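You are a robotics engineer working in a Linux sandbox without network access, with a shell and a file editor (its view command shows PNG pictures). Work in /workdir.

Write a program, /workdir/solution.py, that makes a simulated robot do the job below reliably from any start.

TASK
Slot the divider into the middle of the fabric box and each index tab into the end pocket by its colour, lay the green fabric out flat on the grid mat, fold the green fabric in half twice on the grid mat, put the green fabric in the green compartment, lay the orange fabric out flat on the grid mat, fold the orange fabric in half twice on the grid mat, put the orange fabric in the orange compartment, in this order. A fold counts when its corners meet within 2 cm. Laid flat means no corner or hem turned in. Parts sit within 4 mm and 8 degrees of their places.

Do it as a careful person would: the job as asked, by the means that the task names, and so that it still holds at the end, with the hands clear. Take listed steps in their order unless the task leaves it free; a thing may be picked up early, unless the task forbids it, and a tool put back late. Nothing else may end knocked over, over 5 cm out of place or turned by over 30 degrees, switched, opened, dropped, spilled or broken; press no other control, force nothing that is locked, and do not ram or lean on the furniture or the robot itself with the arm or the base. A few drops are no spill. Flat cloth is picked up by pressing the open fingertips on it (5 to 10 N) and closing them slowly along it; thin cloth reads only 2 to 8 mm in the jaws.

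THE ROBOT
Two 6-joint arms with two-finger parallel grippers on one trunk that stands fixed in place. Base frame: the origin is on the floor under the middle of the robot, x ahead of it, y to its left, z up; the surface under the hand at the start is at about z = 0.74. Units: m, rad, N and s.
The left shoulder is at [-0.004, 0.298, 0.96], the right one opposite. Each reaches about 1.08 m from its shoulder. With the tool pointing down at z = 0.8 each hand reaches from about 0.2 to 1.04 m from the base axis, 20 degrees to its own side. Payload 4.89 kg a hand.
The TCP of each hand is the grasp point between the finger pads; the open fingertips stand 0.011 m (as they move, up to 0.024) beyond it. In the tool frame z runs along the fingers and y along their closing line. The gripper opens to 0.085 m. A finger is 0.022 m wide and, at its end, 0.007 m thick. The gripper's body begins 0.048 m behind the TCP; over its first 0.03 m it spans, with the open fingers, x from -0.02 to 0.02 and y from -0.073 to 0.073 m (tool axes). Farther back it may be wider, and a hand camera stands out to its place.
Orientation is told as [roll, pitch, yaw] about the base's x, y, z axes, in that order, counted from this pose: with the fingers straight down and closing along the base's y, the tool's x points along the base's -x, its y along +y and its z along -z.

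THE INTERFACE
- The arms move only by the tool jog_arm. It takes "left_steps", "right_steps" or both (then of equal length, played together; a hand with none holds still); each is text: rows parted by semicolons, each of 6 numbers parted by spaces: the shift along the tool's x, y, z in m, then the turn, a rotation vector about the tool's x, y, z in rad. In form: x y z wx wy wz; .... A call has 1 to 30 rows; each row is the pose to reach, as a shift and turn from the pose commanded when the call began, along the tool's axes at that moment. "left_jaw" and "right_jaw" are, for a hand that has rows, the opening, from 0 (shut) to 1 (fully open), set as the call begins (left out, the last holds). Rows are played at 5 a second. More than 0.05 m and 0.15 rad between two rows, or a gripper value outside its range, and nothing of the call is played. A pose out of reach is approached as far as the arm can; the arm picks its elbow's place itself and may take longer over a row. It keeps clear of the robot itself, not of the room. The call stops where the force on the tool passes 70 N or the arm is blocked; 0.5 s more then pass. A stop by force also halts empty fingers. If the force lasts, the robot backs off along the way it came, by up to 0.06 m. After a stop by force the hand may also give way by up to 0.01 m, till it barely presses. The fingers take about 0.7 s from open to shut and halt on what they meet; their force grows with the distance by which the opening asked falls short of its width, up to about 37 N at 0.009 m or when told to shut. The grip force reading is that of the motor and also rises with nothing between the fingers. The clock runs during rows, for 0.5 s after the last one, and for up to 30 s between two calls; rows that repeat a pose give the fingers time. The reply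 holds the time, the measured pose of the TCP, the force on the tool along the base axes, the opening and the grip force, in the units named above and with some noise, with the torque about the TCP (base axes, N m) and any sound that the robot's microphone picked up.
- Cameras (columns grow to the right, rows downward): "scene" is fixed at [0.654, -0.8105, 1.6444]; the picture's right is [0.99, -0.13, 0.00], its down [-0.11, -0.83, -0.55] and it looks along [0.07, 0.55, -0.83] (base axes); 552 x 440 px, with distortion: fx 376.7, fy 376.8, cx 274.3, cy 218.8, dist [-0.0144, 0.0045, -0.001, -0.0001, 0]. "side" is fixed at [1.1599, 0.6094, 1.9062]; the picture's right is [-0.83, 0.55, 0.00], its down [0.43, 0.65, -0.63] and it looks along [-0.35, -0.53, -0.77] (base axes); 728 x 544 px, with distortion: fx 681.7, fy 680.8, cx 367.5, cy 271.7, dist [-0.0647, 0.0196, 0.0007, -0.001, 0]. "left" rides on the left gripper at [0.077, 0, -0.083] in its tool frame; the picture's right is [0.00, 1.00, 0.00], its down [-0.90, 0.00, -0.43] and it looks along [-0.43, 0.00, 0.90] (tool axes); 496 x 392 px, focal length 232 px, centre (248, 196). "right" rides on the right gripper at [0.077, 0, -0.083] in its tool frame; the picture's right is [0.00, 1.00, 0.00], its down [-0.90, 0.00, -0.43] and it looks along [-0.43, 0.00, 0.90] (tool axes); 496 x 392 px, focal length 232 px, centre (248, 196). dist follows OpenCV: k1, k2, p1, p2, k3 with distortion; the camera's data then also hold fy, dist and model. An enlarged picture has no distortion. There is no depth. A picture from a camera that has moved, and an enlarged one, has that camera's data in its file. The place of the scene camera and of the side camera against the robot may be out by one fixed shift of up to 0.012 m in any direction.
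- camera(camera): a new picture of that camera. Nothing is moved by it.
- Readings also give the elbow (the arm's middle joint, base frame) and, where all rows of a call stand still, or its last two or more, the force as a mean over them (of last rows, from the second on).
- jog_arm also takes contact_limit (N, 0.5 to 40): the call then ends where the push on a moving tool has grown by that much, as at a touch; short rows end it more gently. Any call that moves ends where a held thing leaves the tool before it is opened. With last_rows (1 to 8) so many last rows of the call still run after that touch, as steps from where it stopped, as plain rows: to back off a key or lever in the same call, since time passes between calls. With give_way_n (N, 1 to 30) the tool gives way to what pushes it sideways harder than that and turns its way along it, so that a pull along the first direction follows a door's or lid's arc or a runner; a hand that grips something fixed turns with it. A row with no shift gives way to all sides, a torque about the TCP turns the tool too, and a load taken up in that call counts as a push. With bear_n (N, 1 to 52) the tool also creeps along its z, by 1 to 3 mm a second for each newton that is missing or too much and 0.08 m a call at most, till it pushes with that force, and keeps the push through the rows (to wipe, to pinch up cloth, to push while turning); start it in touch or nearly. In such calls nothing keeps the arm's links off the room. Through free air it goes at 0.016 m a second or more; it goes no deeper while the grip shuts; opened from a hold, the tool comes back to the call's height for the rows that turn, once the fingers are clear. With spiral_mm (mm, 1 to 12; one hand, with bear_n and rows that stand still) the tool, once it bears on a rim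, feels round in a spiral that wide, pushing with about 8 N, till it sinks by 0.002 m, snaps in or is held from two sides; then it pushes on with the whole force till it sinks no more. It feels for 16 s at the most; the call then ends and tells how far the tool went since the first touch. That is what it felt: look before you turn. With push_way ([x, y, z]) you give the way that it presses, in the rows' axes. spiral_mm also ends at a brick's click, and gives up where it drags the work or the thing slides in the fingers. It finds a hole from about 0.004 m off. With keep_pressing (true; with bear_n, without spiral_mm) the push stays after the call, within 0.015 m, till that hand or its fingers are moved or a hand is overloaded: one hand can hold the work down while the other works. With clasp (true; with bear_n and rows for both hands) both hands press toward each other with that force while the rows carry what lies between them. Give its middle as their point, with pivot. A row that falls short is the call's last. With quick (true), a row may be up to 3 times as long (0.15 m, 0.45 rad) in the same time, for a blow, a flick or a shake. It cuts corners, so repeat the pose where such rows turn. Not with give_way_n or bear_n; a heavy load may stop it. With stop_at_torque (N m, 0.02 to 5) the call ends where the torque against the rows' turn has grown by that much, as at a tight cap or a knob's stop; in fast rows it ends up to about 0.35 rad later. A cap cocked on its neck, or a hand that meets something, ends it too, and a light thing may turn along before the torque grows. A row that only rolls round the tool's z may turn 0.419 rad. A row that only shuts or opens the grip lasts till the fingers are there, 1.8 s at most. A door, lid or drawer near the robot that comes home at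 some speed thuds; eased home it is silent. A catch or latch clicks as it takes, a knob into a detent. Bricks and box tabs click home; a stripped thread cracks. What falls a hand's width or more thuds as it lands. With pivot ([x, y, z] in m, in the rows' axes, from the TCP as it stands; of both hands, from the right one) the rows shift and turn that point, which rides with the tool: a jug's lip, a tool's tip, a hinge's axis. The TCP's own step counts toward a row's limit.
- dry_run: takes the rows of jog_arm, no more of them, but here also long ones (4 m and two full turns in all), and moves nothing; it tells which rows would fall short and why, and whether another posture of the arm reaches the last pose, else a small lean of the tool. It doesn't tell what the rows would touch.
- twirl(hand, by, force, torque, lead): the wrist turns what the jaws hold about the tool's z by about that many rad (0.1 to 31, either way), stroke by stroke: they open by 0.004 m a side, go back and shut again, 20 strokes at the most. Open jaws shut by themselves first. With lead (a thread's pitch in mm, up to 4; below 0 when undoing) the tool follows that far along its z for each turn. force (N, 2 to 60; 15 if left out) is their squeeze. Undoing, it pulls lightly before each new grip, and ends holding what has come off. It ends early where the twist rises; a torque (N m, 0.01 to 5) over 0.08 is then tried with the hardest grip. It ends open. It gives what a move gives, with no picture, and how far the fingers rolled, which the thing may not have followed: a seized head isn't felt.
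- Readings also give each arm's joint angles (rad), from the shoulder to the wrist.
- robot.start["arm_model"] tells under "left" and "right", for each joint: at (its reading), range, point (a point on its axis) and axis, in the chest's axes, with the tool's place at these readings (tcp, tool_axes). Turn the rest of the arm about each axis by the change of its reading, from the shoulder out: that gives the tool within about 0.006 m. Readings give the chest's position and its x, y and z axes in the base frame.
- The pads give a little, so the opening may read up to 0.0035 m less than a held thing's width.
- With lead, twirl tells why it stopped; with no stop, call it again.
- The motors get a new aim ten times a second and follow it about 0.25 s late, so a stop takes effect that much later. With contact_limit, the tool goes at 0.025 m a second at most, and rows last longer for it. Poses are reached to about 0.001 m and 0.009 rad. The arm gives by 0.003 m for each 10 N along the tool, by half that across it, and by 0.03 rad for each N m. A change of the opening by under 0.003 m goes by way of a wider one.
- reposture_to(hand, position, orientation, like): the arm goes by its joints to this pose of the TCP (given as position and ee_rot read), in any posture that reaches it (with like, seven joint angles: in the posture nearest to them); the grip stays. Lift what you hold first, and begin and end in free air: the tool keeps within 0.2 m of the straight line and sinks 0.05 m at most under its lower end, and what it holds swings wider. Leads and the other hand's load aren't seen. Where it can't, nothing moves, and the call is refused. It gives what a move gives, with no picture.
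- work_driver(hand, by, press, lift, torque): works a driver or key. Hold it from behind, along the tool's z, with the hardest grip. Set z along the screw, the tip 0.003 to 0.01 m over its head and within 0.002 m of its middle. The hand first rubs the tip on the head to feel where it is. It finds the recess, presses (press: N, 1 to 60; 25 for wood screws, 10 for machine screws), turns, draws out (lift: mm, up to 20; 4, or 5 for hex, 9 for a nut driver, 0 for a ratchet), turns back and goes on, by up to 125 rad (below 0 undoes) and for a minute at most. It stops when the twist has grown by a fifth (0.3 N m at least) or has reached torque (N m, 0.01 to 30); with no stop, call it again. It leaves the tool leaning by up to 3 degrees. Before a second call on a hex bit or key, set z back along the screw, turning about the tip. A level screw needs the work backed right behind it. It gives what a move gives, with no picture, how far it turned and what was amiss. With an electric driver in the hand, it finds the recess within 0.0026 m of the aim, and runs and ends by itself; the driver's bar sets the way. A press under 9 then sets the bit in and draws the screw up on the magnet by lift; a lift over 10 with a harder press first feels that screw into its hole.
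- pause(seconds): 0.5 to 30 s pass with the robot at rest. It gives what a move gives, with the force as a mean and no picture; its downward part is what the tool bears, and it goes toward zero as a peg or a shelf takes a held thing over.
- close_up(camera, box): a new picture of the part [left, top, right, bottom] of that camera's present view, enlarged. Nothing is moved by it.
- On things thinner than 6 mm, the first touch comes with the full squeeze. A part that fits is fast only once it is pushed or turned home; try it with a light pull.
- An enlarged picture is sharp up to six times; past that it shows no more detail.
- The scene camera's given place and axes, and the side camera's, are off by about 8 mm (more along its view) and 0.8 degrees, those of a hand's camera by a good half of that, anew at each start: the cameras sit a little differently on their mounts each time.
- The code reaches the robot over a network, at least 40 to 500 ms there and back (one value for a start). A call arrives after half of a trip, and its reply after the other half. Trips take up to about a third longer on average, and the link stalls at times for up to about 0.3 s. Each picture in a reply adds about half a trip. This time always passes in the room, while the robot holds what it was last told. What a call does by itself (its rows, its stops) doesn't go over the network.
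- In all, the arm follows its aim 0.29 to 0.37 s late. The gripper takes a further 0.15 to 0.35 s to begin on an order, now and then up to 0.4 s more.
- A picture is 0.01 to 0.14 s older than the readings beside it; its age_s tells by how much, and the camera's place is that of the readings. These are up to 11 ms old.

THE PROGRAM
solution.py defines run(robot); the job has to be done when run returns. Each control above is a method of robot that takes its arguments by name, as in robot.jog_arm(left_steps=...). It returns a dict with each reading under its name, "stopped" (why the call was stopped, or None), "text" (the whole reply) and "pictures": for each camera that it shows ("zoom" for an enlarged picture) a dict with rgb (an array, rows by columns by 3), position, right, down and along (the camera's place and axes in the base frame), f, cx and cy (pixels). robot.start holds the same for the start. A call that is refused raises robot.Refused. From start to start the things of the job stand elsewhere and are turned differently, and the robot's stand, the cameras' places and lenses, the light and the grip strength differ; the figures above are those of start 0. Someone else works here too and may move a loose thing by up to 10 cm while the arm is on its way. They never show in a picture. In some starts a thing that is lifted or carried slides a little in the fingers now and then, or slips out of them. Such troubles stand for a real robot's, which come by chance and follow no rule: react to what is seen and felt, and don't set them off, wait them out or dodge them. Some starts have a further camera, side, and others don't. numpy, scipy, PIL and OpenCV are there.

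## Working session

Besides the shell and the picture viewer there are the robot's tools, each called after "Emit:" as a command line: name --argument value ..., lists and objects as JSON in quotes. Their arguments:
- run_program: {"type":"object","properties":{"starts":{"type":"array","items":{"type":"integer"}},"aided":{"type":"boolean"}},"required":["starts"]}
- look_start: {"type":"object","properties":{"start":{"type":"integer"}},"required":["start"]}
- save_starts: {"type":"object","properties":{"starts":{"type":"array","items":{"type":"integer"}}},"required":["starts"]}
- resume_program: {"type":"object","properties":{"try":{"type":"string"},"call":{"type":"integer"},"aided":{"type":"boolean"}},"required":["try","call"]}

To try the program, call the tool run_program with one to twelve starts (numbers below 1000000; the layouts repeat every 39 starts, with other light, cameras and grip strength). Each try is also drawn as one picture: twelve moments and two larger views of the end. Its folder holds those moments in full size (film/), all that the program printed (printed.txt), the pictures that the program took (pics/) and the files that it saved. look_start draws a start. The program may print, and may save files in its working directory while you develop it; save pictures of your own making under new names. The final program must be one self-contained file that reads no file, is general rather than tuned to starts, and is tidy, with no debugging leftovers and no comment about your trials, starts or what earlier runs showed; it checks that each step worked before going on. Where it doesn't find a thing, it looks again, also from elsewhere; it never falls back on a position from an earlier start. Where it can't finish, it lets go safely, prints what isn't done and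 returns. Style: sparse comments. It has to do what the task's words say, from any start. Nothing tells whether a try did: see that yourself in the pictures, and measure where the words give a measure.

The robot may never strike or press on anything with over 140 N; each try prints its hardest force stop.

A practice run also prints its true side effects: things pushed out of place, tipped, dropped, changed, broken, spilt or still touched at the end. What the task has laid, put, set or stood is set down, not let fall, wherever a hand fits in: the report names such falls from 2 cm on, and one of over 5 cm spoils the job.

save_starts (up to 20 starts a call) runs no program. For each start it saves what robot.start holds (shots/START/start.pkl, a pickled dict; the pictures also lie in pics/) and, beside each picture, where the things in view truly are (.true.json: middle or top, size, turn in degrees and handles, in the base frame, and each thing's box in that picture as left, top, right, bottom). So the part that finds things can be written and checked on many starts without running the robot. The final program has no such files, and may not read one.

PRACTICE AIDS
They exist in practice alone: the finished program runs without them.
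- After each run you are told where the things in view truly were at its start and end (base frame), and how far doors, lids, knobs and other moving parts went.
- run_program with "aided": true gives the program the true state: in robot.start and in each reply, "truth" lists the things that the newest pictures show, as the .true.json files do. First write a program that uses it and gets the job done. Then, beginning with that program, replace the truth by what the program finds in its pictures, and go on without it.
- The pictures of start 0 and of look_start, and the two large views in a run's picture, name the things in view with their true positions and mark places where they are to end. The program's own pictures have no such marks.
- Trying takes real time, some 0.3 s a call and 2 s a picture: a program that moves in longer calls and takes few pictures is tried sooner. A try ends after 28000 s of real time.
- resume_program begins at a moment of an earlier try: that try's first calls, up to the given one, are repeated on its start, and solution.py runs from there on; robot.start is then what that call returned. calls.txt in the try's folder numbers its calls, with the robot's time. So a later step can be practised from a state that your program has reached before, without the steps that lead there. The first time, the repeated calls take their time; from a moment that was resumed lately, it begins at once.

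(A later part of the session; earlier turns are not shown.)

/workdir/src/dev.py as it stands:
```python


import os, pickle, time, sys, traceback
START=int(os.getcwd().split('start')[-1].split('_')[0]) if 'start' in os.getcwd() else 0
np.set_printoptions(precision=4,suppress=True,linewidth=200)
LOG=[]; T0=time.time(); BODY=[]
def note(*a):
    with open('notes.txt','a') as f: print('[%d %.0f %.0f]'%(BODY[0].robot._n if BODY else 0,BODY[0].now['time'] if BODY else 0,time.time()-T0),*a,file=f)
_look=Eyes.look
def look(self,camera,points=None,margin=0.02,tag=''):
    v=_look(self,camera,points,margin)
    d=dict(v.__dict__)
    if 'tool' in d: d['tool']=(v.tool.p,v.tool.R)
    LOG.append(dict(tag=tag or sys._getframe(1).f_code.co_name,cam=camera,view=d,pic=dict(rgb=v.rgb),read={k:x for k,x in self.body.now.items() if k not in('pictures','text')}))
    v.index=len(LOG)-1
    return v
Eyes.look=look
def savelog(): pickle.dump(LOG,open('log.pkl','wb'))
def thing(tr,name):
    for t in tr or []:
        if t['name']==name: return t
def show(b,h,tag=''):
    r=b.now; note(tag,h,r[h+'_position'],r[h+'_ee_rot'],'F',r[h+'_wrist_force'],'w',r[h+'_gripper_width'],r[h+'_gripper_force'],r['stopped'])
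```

View /workdir/view/a.png

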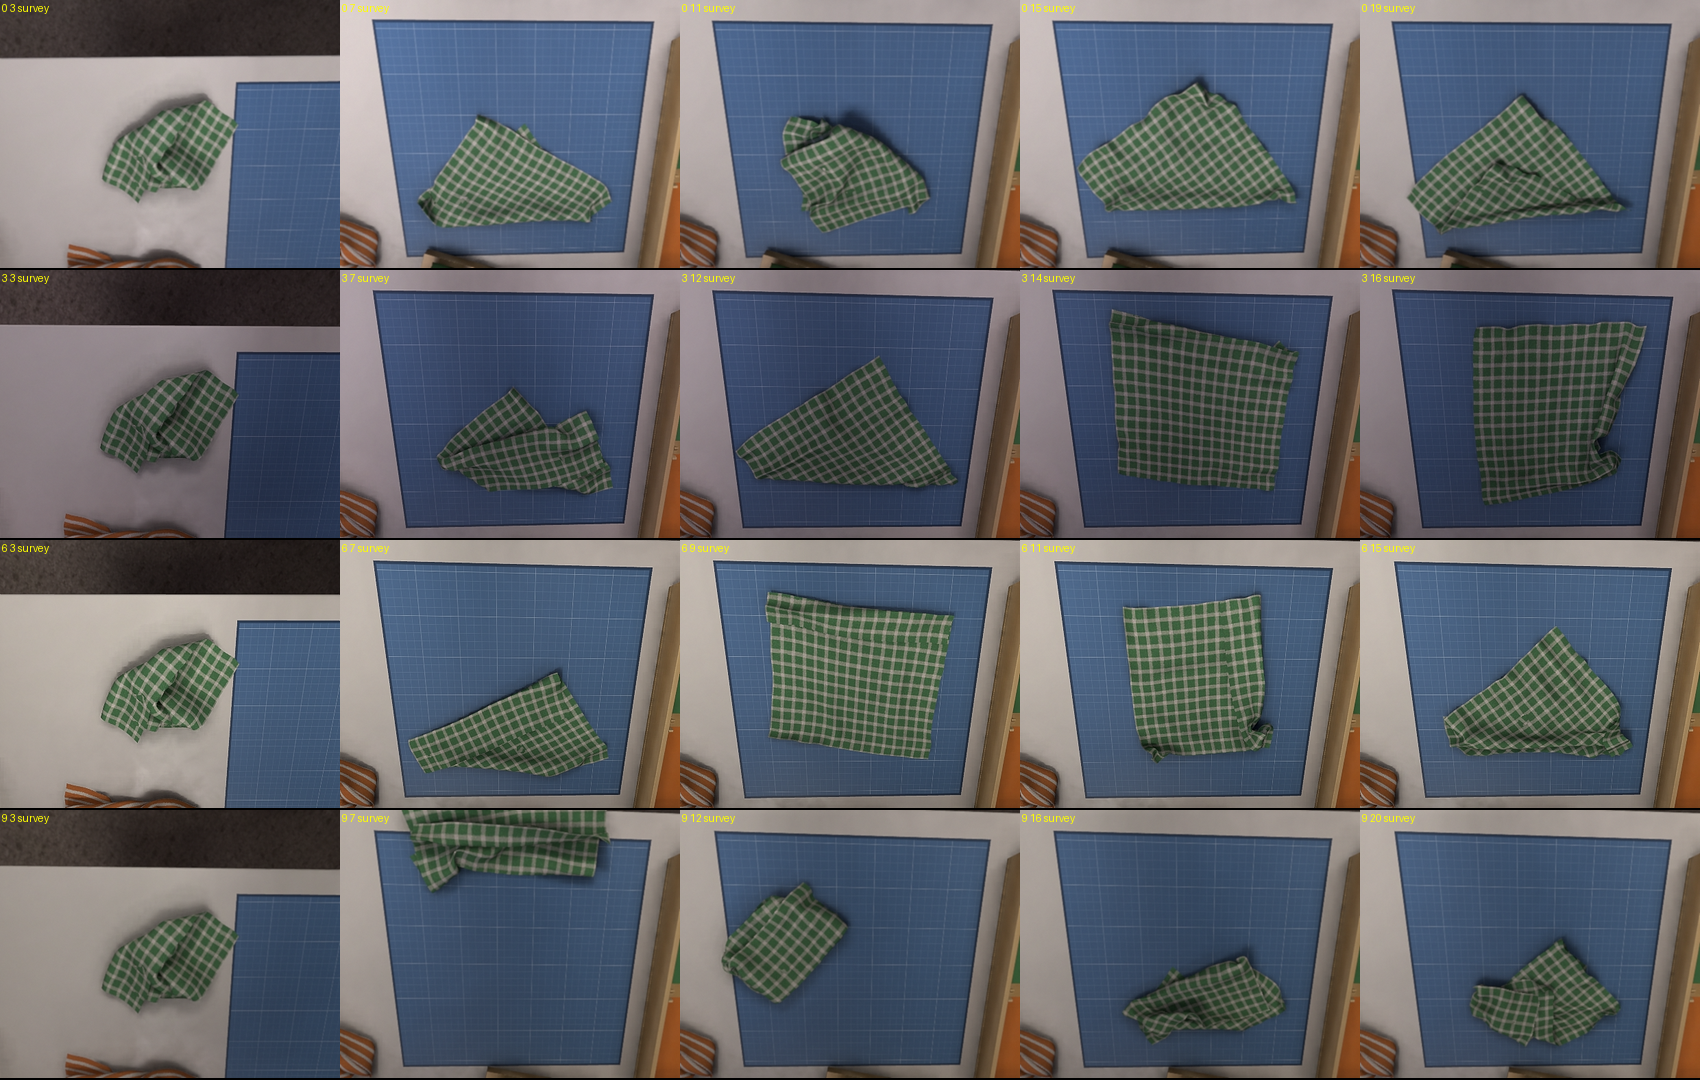

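View /workdir/view/b.png

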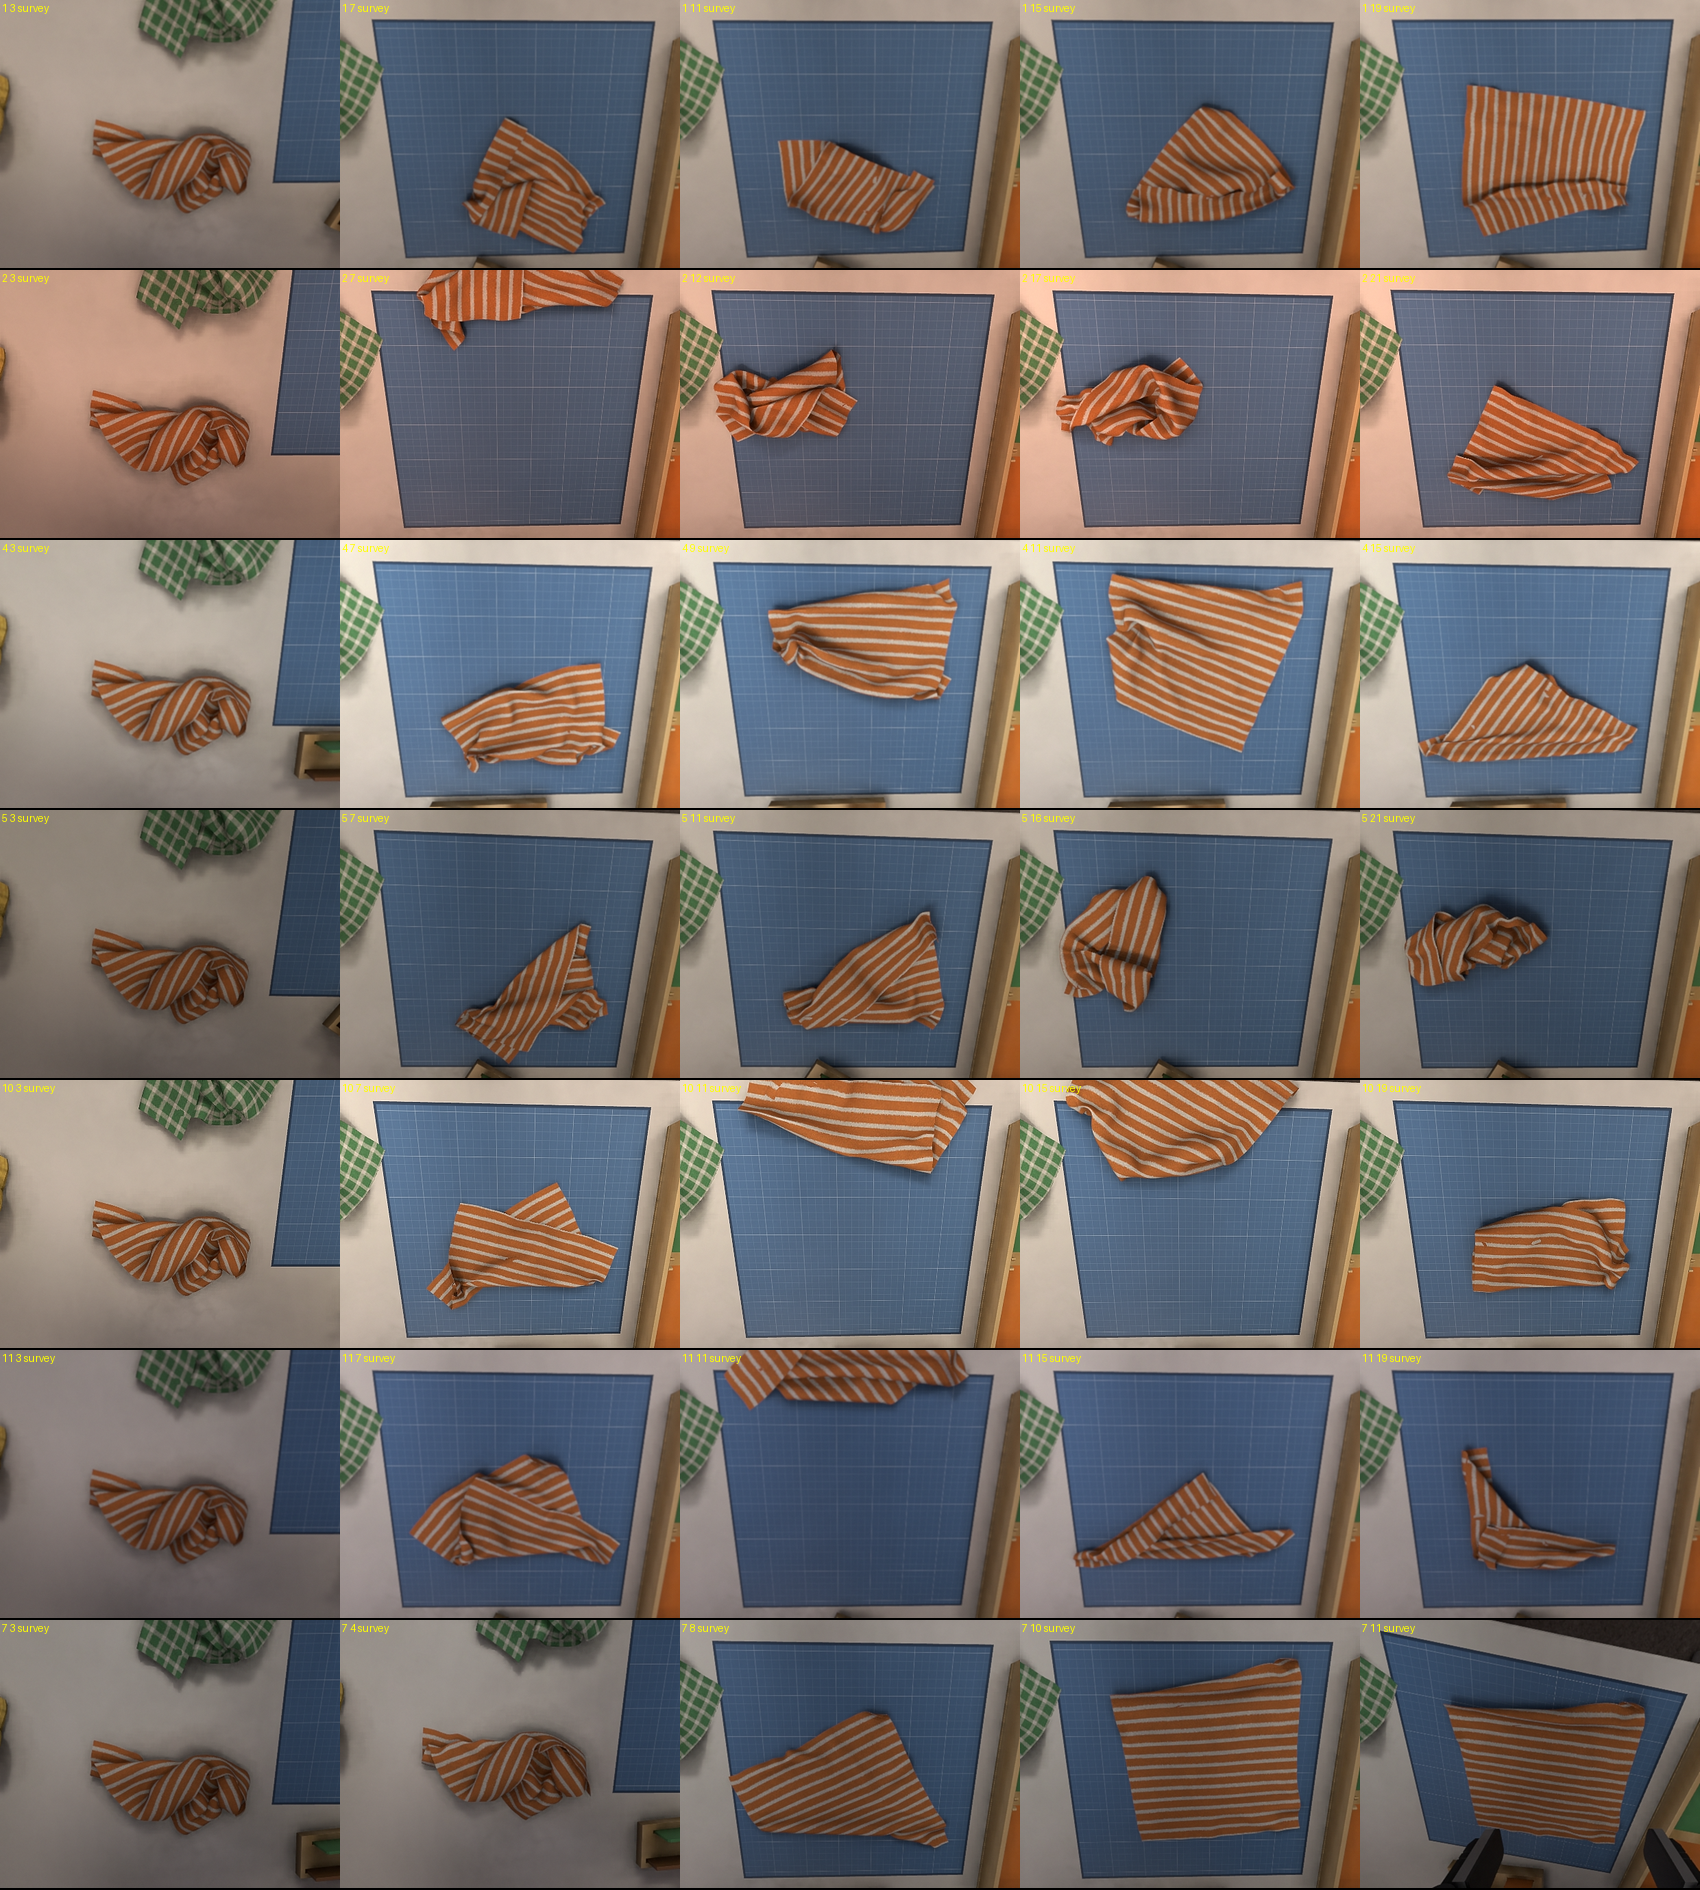

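```bash
cd /workdir; ls; wc -l src/*.py body.py tools/*.py; cat mk.sh
```

```text
__pycache__
base.py
body.py
mk.sh
old_chain.py
old_chain2.py
pics
runs
shots
solution.py
src
start0
tools
view
  231 src/00_core.py
  274 src/10_vision.py
  161 src/30_cloth.py
  320 src/40_fabric.py
   23 src/dev.py
   56 src/dev2.py
   35 body.py
   16 tools/brief.py
   20 tools/colstat.py
   44 tools/fake.py
    9 tools/fakerun.py
   30 tools/kin.py
   34 tools/lib.py
   16 tools/logmont.py
    9 tools/mont.py
   27 tools/reach.py
 1305 total
cd /workdir; cat src/[0-9]*.py src/dev.py src/dev2.py ${1:-body.py} > solution.py; python3 -m pyflakes solution.py 2>/dev/null | grep -i undefined; python3 -m py_compile solution.py
```

```bash
cd /workdir; cat src/00_core.py src/10_vision.py
```

```text
"""Fits the divider and index tabs into the fabric box, then spreads, folds and stows both fabrics."""
import collections
import itertools

import cv2
import numpy as np
from scipy import ndimage
from scipy.optimize import least_squares
from scipy.spatial.transform import Rotation

HANDS = ('left', 'right')
UP = np.array([0.0, 0.0, 1.0])
TOOL_DOWN = np.diag([-1.0, 1.0, -1.0])
FULL_OPEN = 0.085


class Trouble(Exception):
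    """A step that did not work."""


# ---------------------------------------------------------------- geometry

def unit(v):
    v = np.asarray(v, float)
    return v / max(np.linalg.norm(v), 1e-12)


def norm(v):
    return float(np.linalg.norm(v))


def turn(v):
    return Rotation.from_rotvec(v).as_matrix()


def rotvec(R):
    return Rotation.from_matrix(R).as_rotvec()


def heading(angle):
    return np.array([np.cos(angle), np.sin(angle), 0.0])


def bearing(v):
    return float(np.arctan2(v[1], v[0]))


def wrap(angle, period=2 * np.pi):
    return (angle + period / 2) % period - period / 2


def at_height(p, z):
    return np.array([p[0], p[1], z])


def level(v):
    return unit(at_height(v, 0.0))


def tool_frame(fingers, closing):
    z = unit(fingers)
    y = unit(np.asarray(closing, float) - z * np.dot(closing, z))
    return np.column_stack([np.cross(y, z), y, z])


def leaning(closing, lean=0.0):
    """Fingers down and closing along a level line, leant about it away from the camera's side."""
    return tool_frame(-UP, closing) @ turn([0.0, -lean, 0.0])


def flipped(R):
    return R @ np.diag([-1.0, -1.0, 1.0])


def eased(n):
    s = np.arange(1, n + 1) / n
    return s * s * (3 - 2 * s)


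class Arm:
    """Kinematics of one arm, from the model in the start's readings."""
    JOINTS = [0, 1, 3, 4, 5, 6]
    HAND = np.array([[0, 0, 0.008, 0.016], [0, -0.032, -0.04, 0.022], [0, 0.032, -0.04, 0.022], [0, 0, -0.085, 0.043],
                     [0.077, 0, -0.088, 0.028], [-0.042, 0, -0.075, 0.024]])

    def __init__(self, model, chest, axes):
        axes = np.array(axes, float)
        self.at = np.array(model['at'])[self.JOINTS]
        self.limits = np.array(model['range'])[self.JOINTS]
        self.points = np.array(model['point'])[self.JOINTS] @ axes + chest
        self.axes = np.array([unit(a) for a in np.array(model['axis'])[self.JOINTS] @ axes])
        self.tcp = np.array(model['tcp']) @ axes + chest
        self.R = (np.array(model['tool_axes']) @ axes).T
        self.base = self.points[0]
        self.stretch = np.linalg.norm(np.diff(self.points[1:5], axis=0), axis=1).sum()

    def forward(self, q):
        R, t, points, axes = np.eye(3), np.zeros(3), [], []
        for point, axis, change in zip(self.points, self.axes, q - self.at):
            points.append(R @ point + t)
            axes.append(R @ axis)
            Q = cv2.Rodrigues(axes[-1] * change)[0]
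            R, t = Q @ R, Q @ (t - points[-1]) + points[-1]
        return R @ self.tcp + t, R @ self.R, np.array(points), np.array(axes)

    def solve(self, p, R, spare=0.1, any_roll=False):
        """Joint angles of the elbow-up posture for a pose, or None if a joint would be near its end."""
        q = self.at.copy()
        q[0] += self.axes[0][2] * wrap(bearing(p - self.base) - bearing(self.tcp - self.base))
        Q = self.forward(q)[1]
        q[5] += np.dot(self.forward(q)[3][5], Q[:, 2]) * np.arctan2(R[:, 1] @ -Q[:, 0], R[:, 1] @ Q[:, 1])
        wrist = p - R[:, 2] * np.dot(self.tcp - self.points[4], self.R[:, 2])
        if norm(wrist - self.points[1]) > self.stretch:
            return None
        for _ in range(20):
            x, Q, points, axes = self.forward(q)
            error = np.r_[p - x, 0.3 * cv2.Rodrigues(R @ Q.T)[0].ravel()]
            if norm(error) < 2e-4:
                q[5] = wrap(q[5])
                room = np.minimum(q - self.limits[:, 0], self.limits[:, 1] - q)
                return q if room[:5 if any_roll else 6].min() > spare and room[2] > 2 * spare else None
            J = np.vstack([np.cross(axes, x - points).T, 0.3 * axes.T])
            step = np.linalg.solve(J.T @ J + 1e-4 * np.eye(6), J.T @ error)
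            q = q + step * min(1.0, 0.4 / np.abs(step).max())
            q[:5] = np.clip(q[:5], self.limits[:5, 0], self.limits[:5, 1])
        return None

    def outward(self, p):
        return level(p - self.base)

    def balls(self, p, R):
        """The forearm, wrist and hand at a pose as rows of centre and radius; None if out of reach."""
        q = self.solve(p, R)
        if q is None:
            return None
        joints = np.vstack([self.forward(q)[2][2:], p - 0.13 * R[:, 2]])
        links = np.vstack([np.linspace(a, b, 2 + int(norm(b - a) / 0.04)) for a, b in zip(joints, joints[1:])])
        return np.vstack([np.column_stack([links, np.full(len(links), 0.052)]),
                          np.column_stack([p + self.HAND[:, :3] @ R.T, self.HAND[:, 3]])])


# ---------------------------------------------------------------- motion

class Body:
    """The robot's readings and moves, in the base frame."""

    def __init__(self, robot):
        self.robot = robot
        self.now = start = robot.start
        self.arms = {h: Arm(start['arm_model'][h], start['chest position'], start['chest axes']) for h in HANDS}

    def pose(self, hand):
        R = Rotation.from_euler('xyz', self.now[hand + '_ee_rot']).as_matrix() @ TOOL_DOWN
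        return np.array(self.now[hand + '_position']), R

    def joints(self, hand):
        return np.array(self.now[hand + '_joint angles'])[Arm.JOINTS]

    def width(self, hand):
        return self.now[hand + '_gripper_width']

    def force(self, hand):
        return np.array(self.now[hand + '_wrist_force'])

    def wait(self, seconds):
        self.now = self.robot.pause(seconds=seconds)

    def play(self, paths, jaws=None, **options):
        """Plays a list of poses for each hand; returns why it was stopped, if it was."""
        length = max(len(path) for path in paths.values())
        for first in range(0, length, 30):
            for hand, path in paths.items():
                p0, R0 = self.pose(hand)
                part = [path[min(i, len(path) - 1)] for i in range(first, min(first + 30, length))]
                rows = [np.r_[R0.T @ (p - p0), rotvec(R0.T @ R)] for p, R in part]
                options[hand + '_steps'] = ';'.join(' '.join('%.5f' % v for v in row) for row in rows)
                if jaws and hand in jaws:
                    options[hand + '_jaw'] = float(np.clip(jaws[hand] / FULL_OPEN, 0, 1))
            self.now = self.robot.jog_arm(**options)
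            if self.now['stopped']:
                return self.now['stopped']
        return None

    def leg(self, hand, start, goal):
        """A straight line between poses, as a function of 0..1; a large turn goes the wrist's way."""
        (p0, R0), (p, R), arm = start, goal, self.arms[hand]
        w = rotvec(R0.T @ R)
        first, last = (arm.solve(p0, R0, spare=-0.1), arm.solve(p, R)) if norm(w) > 0.5 else (None, None)
        if first is None or last is None:
            return lambda s: (p0 + s * (p - p0), R0 @ turn(s * w))
        return lambda s: (p0 + s * (p - p0), arm.forward(first + s * (last - first))[1])

    def sweep(self, routes, speed=0.22, jaws=None, ease=False, **options):
        """Takes each hand through its list of poses, in step with the other."""
        legs, lengths = [], []
        here = {hand: self.pose(hand) for hand in routes}
        for i in range(max(len(route) for route in routes.values())):
            goals = {hand: route[min(i, len(route) - 1)] for hand, route in routes.items()}
            legs.append({hand: self.leg(hand, here[hand], goals[hand]) for hand in routes})
            here, rows = goals, 0.01
            for leg in legs[-1].values():
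                poses = [leg(s) for s in np.linspace(0, 1, 7)]
                for (p, R), (q, Q) in zip(poses, poses[1:]):
                    rows = max(rows, 6 * norm(q - p) / (0.2 * speed), 6 * norm(rotvec(R.T @ Q)) / 0.135)
            lengths.append(rows if ease else np.ceil(rows))
        ends = np.r_[0, np.cumsum(lengths)]
        times = ends[-1] * eased(int(np.ceil(1.5 * ends[-1]))) if ease else np.arange(1, ends[-1] + 1)
        index = np.clip(np.searchsorted(ends, times) - 1, 0, len(legs) - 1)
        paths = {hand: [legs[i][hand]((t - ends[i]) / lengths[i]) for i, t in zip(index, times)] for hand in routes}
        return self.play(paths, jaws, **options)

    def move(self, hand, p, R=None, speed=0.22, jaw=None, **options):
        goal = np.asarray(p, float), self.pose(hand)[1] if R is None else R
        return self.sweep({hand: [goal]}, speed, None if jaw is None else {hand: jaw}, **options)

    def stay(self, hands, rows=3, jaw=None, **options):
        jaws = None if jaw is None else {h: jaw for h in hands}
        return self.play({h: [self.pose(h)] * rows for h in hands}, jaws, **options)

    def nearest_flip(self, hand, p, R):
        """Of the two equal grips, the one in reach that needs the least turning of the wrist."""
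        options = [(Q, self.arms[hand].solve(p, Q)) for Q in (R, flipped(R))]
        options = [(abs(q[5] - self.joints(hand)[5]) + abs(q[5]), i, Q) for i, (Q, q) in enumerate(options) if q is not None]
        return min(options)[2] if options else None

    def room(self, poses):
        """The gap between the arms with both hands at these poses; negative if one is out of reach."""
        left, right = (self.arms[hand].balls(*poses[hand]) for hand in HANDS)
        if left is None or right is None:
            return -1.0
        return float((np.linalg.norm(left[:, None, :3] - right[:, :3], axis=2) - left[:, 3:] - right[:, 3]).min())


# ---------------------------------------------------------------- pictures

class View:
    """A picture with its camera's place; R's columns are the picture's right, down and along."""

    def __init__(self, picture, white=None):
        self.rgb = picture['rgb']
        self.p = np.array(picture['position'], float)
        self.R = Rotation.from_matrix(np.column_stack([picture[k] for k in ('right', 'down', 'along')])).as_matrix()
        self.f = np.array([picture['f'], picture.get('fy') or picture['f']], float)
        self.centre = np.array([picture['cx'], picture['cy']], float) - 0.5
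        self.dist = np.zeros(5) if picture.get('dist') is None else np.array(picture['dist'], float)
        self.size = np.array(self.rgb.shape[1::-1])
        self.white = np.ones(3) if white is None else white

    def project(self, points):
        d = (np.asarray(points, float) - self.p) @ self.R
        xy = d[..., :2] / np.maximum(d[..., 2:], 1e-3)
        if self.dist.any():
            r2 = np.minimum((xy ** 2).sum(-1, keepdims=True), 1.5)
            xy = xy * (1 + self.dist[0] * r2 + self.dist[1] * r2 ** 2)
        return xy * self.f + self.centre

    def rays(self, pixels):
        xy = (np.asarray(pixels, float) - self.centre) / self.f
        r2 = (xy ** 2).sum(-1, keepdims=True)
        xy = xy / (1 + self.dist[0] * r2 + self.dist[1] * r2 ** 2)
        d = np.concatenate([xy, np.ones_like(r2)], -1) @ self.R.T
        return d / np.linalg.norm(d, axis=-1, keepdims=True)

    def on_plane(self, pixels, z):
        d = self.rays(pixels)
        return self.p + d * (z - self.p[2]) / np.minimum(d[..., 2:], -1e-3)

    def inside(self, pixels, margin=0):
        return ((pixels >= margin) & (pixels <= self.size - 1 - margin)).all(-1)

    def scale(self, point):
        """Pixels per metre at a point."""
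        return self.f[0] / max((point - self.p) @ self.R[:, 2], 0.02)

    def tones(self, blur=0.8):
        """Log ratios red/green and blue/green after white balance, and the brightness."""
        rgb = cv2.GaussianBlur(self.rgb.astype(np.float32), (0, 0), blur) / self.white.astype(np.float32)
        log = np.log(rgb + 4)
        return log[..., 0] - log[..., 1], log[..., 2] - log[..., 1], rgb.mean(-1)


def sample(image, pixels, order=1):
    return ndimage.map_coordinates(image, [pixels[..., 1], pixels[..., 0]], order=order, mode='nearest')


def disc(radius):
    return cv2.getStructuringElement(cv2.MORPH_ELLIPSE, (2 * max(int(round(radius)), 1) + 1,) * 2)


def morph(mask, operation, radius):
    return cv2.morphologyEx(mask.astype(np.uint8), operation, disc(radius)) > 0


def blobs(mask, least=1):
    """The connected patches of a mask, largest first."""
    n, labels, stats, _ = cv2.connectedComponentsWithStats(mask.astype(np.uint8))
    order = 1 + np.argsort(-stats[1:, cv2.CC_STAT_AREA])
    return [labels == i for i in order[:12] if stats[i, cv2.CC_STAT_AREA] >= least]


def outline(mask):
    contours = cv2.findContours(mask.astype(np.uint8), cv2.RETR_EXTERNAL, cv2.CHAIN_APPROX_NONE)[0]
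    return max(contours, key=len)[:, 0].astype(float)


class Chart:
    """A level map of part of the table, with its first axis along the columns."""

    def __init__(self, centre, half, step, angle=0.0):
        self.step, self.axes = step, np.array([heading(angle), heading(angle + np.pi / 2)])
        self.origin = centre - np.asarray(half) @ self.axes
        columns, rows = (int(2 * h / step) + 1 for h in half)
        self.points = self.place(np.stack(np.meshgrid(np.arange(columns), np.arange(rows)), -1))

    def place(self, cells):
        return self.origin + np.asarray(cells, float) * self.step @ self.axes

    def cell(self, points):
        return (points - self.origin) @ self.axes.T / self.step

    def draw(self, view, image):
        """The image as it lies on the map; zero where the view does not reach."""
        pixels = view.project(self.points).astype(np.float32)
        return cv2.remap(image.astype(np.float32), pixels, None, cv2.INTER_LINEAR)


def find_edges(view, image, points, tangents, reach, signs=None):
    """Searches across projected edges for the steepest step; gives pixels, normals and steepness."""
    pixels = view.project(points)
    along = view.project(points + 1e-4 * tangents) - pixels
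    along /= np.maximum(np.linalg.norm(along, axis=1, keepdims=True), 1e-9)
    normals = along[:, ::-1] * [1, -1]
    if signs is not None:
        normals *= np.sign(((view.project(points + 1e-4 * signs) - pixels) * normals).sum(1, keepdims=True) + 1e-12)
    offsets = np.arange(-np.ceil(reach) - 2, np.ceil(reach) + 2.1, 0.5)
    lines = pixels[:, None] + offsets[:, None] * normals[:, None]
    layers = image.reshape(image.shape[:2] + (-1,)).transpose(2, 0, 1)
    profile = np.array([sum(sample(layer, lines + k * along[:, None]) for k in (-2, 0, 2)) / 3 for layer in layers])
    slope = ndimage.gaussian_filter1d(profile, 2.0, axis=2, order=1, mode='nearest') * 2
    slope = np.linalg.norm(slope, axis=0) if signs is None else slope[0]
    best = 3 + (slope * (1 - 0.3 * (offsets / offsets[-1]) ** 2))[:, 3:-3].argmax(1)
    before, peak, after = (slope[np.arange(len(best)), best + k] for k in (-1, 0, 1))
    shift = np.clip(0.5 * (before - after) / np.minimum(before - 2 * peak + after, -1e-9), -1, 1)
    found = pixels + (offsets[best] + 0.5 * shift)[:, None] * normals
    usable = view.inside(lines[:, 0], 2) & view.inside(lines[:, -1], 2) & (np.abs(shift) < 1)
    return found, normals, np.where(usable, peak, 0.0)


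def rectangle(half_u, half_v, spacing):
    """Points round a rectangle, with the directions along and out of its sides."""
    points, tangents, normals = [], [], []
    for out, reach, span in (([1, 0, 0], half_u, half_v), ([0, 1, 0], half_v, half_u)):
        for out in (np.array(out, float), -np.array(out, float)):
            along = np.cross(UP, out)
            for s in np.arange(-span + spacing, span - spacing / 2, spacing):
                points.append(out * reach + along * s)
                tangents.append(along)
                normals.append(out)
    return np.array(points), np.array(tangents), np.array(normals)


class Frame:
    """Where a thing is and how it is turned."""

    def __init__(self, p, R):
        self.p, self.R = np.array(p, float), np.array(R, float)

    @classmethod
    def flat(cls, p, angle):
        return cls(p, turn(angle * UP))

    def place(self, local):
        return self.p + np.asarray(local, float) @ self.R.T

    def local(self, points):
        return (np.asarray(points, float) - self.p) @ self.R

    def nudged(self, change):
        """Shifted and turned along its own axes."""
        return Frame(self.place(change[:3]), self.R @ turn(change[3:]))

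    def holding(self, inner):
        return Frame(self.place(inner.p), self.R @ inner.R)

    def relative(self, other):
        return Frame(self.local(other.p), self.R.T @ other.R)

    def inverse(self):
        return Frame(-self.p @ self.R, self.R.T)


# ---------------------------------------------------------------- cameras and the mat

MAT = np.array([0.32, 0.35])
TABLE_GUESS = 0.74


def mat_blue(view):
    red, blue, bright = view.tones()
    return (blue - red > 0.25) & (blue > 0.08) & (bright > 35)


def spot_mat(views):
    """The grid mat's rough place, from the view that shows most of it."""
    chart = Chart(np.array([0.8, 0.0, TABLE_GUESS]), (0.55, 1.0), 0.004)
    best = (0.6, None)
    for view in views:
        for blob in blobs(morph(chart.draw(view, mat_blue(view)) > 0.5, cv2.MORPH_OPEN, 2), 2000):
            corners = chart.place(cv2.boxPoints(cv2.minAreaRect(outline(blob).astype(np.float32))))
            sides = sorted([corners[1] - corners[0], corners[2] - corners[1]], key=norm)
            misfit = np.abs([norm(s) for s in sides] / MAT - 1).max()
            score = min(blob.sum() * chart.step ** 2 / MAT.prod(), 1) - 5 * misfit
            if score > best[0]:
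                best = (score, Frame.flat(corners.mean(0), wrap(bearing(sides[0]), np.pi)))
    return best[1]


def table_white(view, mat):
    """A camera's colour cast, from the bare table just outside the mat."""
    pixels = view.project(mat.place(rectangle(*(MAT / 2 + 0.015), 0.005)[0]))
    pixels = pixels[view.inside(pixels, 2)].astype(int)
    rgb = cv2.blur(view.rgb, (3, 3))[pixels[:, 1], pixels[:, 0]] + 1.0
    tone = np.log(rgb / rgb[:, 1:2])
    pale = (np.abs(tone - [0.07, 0, -0.03]).max(1) < 0.25) & (rgb[:, 1] > 60) & (rgb.max(1) < 252)
    return np.exp(np.median(tone[pale], axis=0)) if pale.sum() > 10 else None


def calibrate(shots, mat):
    """Fits the mat's place and each hand camera's seat to the mat's edges in several views."""
    points, tangents, normals = rectangle(*(MAT / 2), 0.008)
    hands = sorted({hand for hand, _ in shots})
    given = [Frame(view.p, view.R) for _, view in shots]
    spread = np.r_[[0.05, 0.05, 0.002], 0.2, np.tile([0.006] * 3 + [0.012] * 3, len(hands))]

    def seat(x):
        seats = {hand: x[4 + 6 * i:10 + 6 * i] for i, hand in enumerate(hands)}
        for (hand, view), frame in zip(shots, given):
            moved = frame.nudged(seats[hand])
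            view.p, view.R = moved.p, moved.R
        return mat.nudged(np.r_[x[:3], 0, 0, x[3]]), seats

    def misses(x):
        placed = seat(x)[0].place(points)
        return [((view.project(placed[keep]) - found) * across).sum(1) for (_, view), (keep, found, across) in zip(shots, edges)]

    x = np.zeros(len(spread))
    tones = [(view.tones(), np.sqrt(view.rgb[..., 0].astype(np.float32))) for _, view in shots]
    for reach in (24, 12, 6, 3, 2):
        now, edges = seat(x)[0], []
        for (_, view), ((red, blue, bright), image) in zip(shots, tones):
            found, across, steep = find_edges(view, image, now.place(points), tangents @ now.R.T, reach, normals @ now.R.T)
            inner, outer = found - 6 * across, found + 5 * across
            keep = (steep > 0.1) & (sample(blue - red, inner) > 0.2) & (np.abs(sample(blue - red, outer)) < 0.15)
            edges.append((keep, found[keep], across[keep]))
        x = least_squares(lambda x: np.r_[np.concatenate(misses(x)), 0.7 * x / spread], x, x_scale=spread,
                          loss='soft_l1', f_scale=reach / 5, max_nfev=12).x
    fits = {hand: np.concatenate([m for m, (h, _) in zip(misses(x), shots) if h == hand]) for hand in hands}
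    if any(len(m) < 150 or np.median(np.abs(m)) > 0.8 for m in fits.values()):
        raise Trouble('the hand cameras do not agree on the mat')
    return seat(x)


class Eyes:
    """Takes pictures and corrects them for colour cast and for the hand cameras' seats."""

    def __init__(self, body):
        self.body = body
        self.first = {name: View(picture) for name, picture in body.now['pictures'].items()}
        self.fixed = [name for name in self.first if name not in HANDS]
        self.white = {}
        self.seats = {hand: np.zeros(6) for hand in HANDS}
        self.mounts = {hand: Frame(*body.pose(hand)).relative(self.first[hand]) for hand in HANDS}

    def expected(self, camera, pose=None):
        """The view as the camera would give it, for aiming."""
        view = View.__new__(View)
        view.__dict__.update(self.first[camera].__dict__)
        if camera in HANDS:
            frame = Frame(*(pose or self.body.pose(camera))).holding(self.mounts[camera]).nudged(self.seats[camera])
            view.p, view.R = frame.p, frame.R
        return view

    def look(self, camera, points=None, margin=0.02):
        """A new picture, enlarged to what lies round the given points."""
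        view = self.expected(camera)
        box = None
        if points is not None:
            pixels, pad = view.project(points), margin * view.scale(np.mean(points, axis=0))
            low, high = pixels.min(0) - pad, pixels.max(0) + pad
            size = np.minimum(np.maximum(high - low, view.size / 6), view.size)
            corner = np.clip((low + high - size) / 2, 0, view.size - size)
            box = [int(v) for v in np.r_[corner, corner + size]] if (size < 0.9 * view.size).all() else None
        robot = self.body.robot
        reply = robot.camera(camera=camera) if box is None else robot.close_up(camera=camera, box=box)
        view = View(next(iter(reply['pictures'].values())), self.white.get(camera))
        if camera in HANDS:
            view.tool = Frame(view.p, view.R).holding(self.mounts[camera].inverse())
            frame = Frame(view.p, view.R).nudged(self.seats[camera])
            view.p, view.R = frame.p, frame.R
        return view

    def aimed(self, hand, target, direction, distance, closing):
        """The tool's pose at which its camera sees a target from a distance, clear of the fingers."""
        R = tool_frame(direction, closing) @ turn([0.0, 0.2, 0.0])
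        return target - unit(direction) * distance - R @ self.mounts[hand].p, R
```

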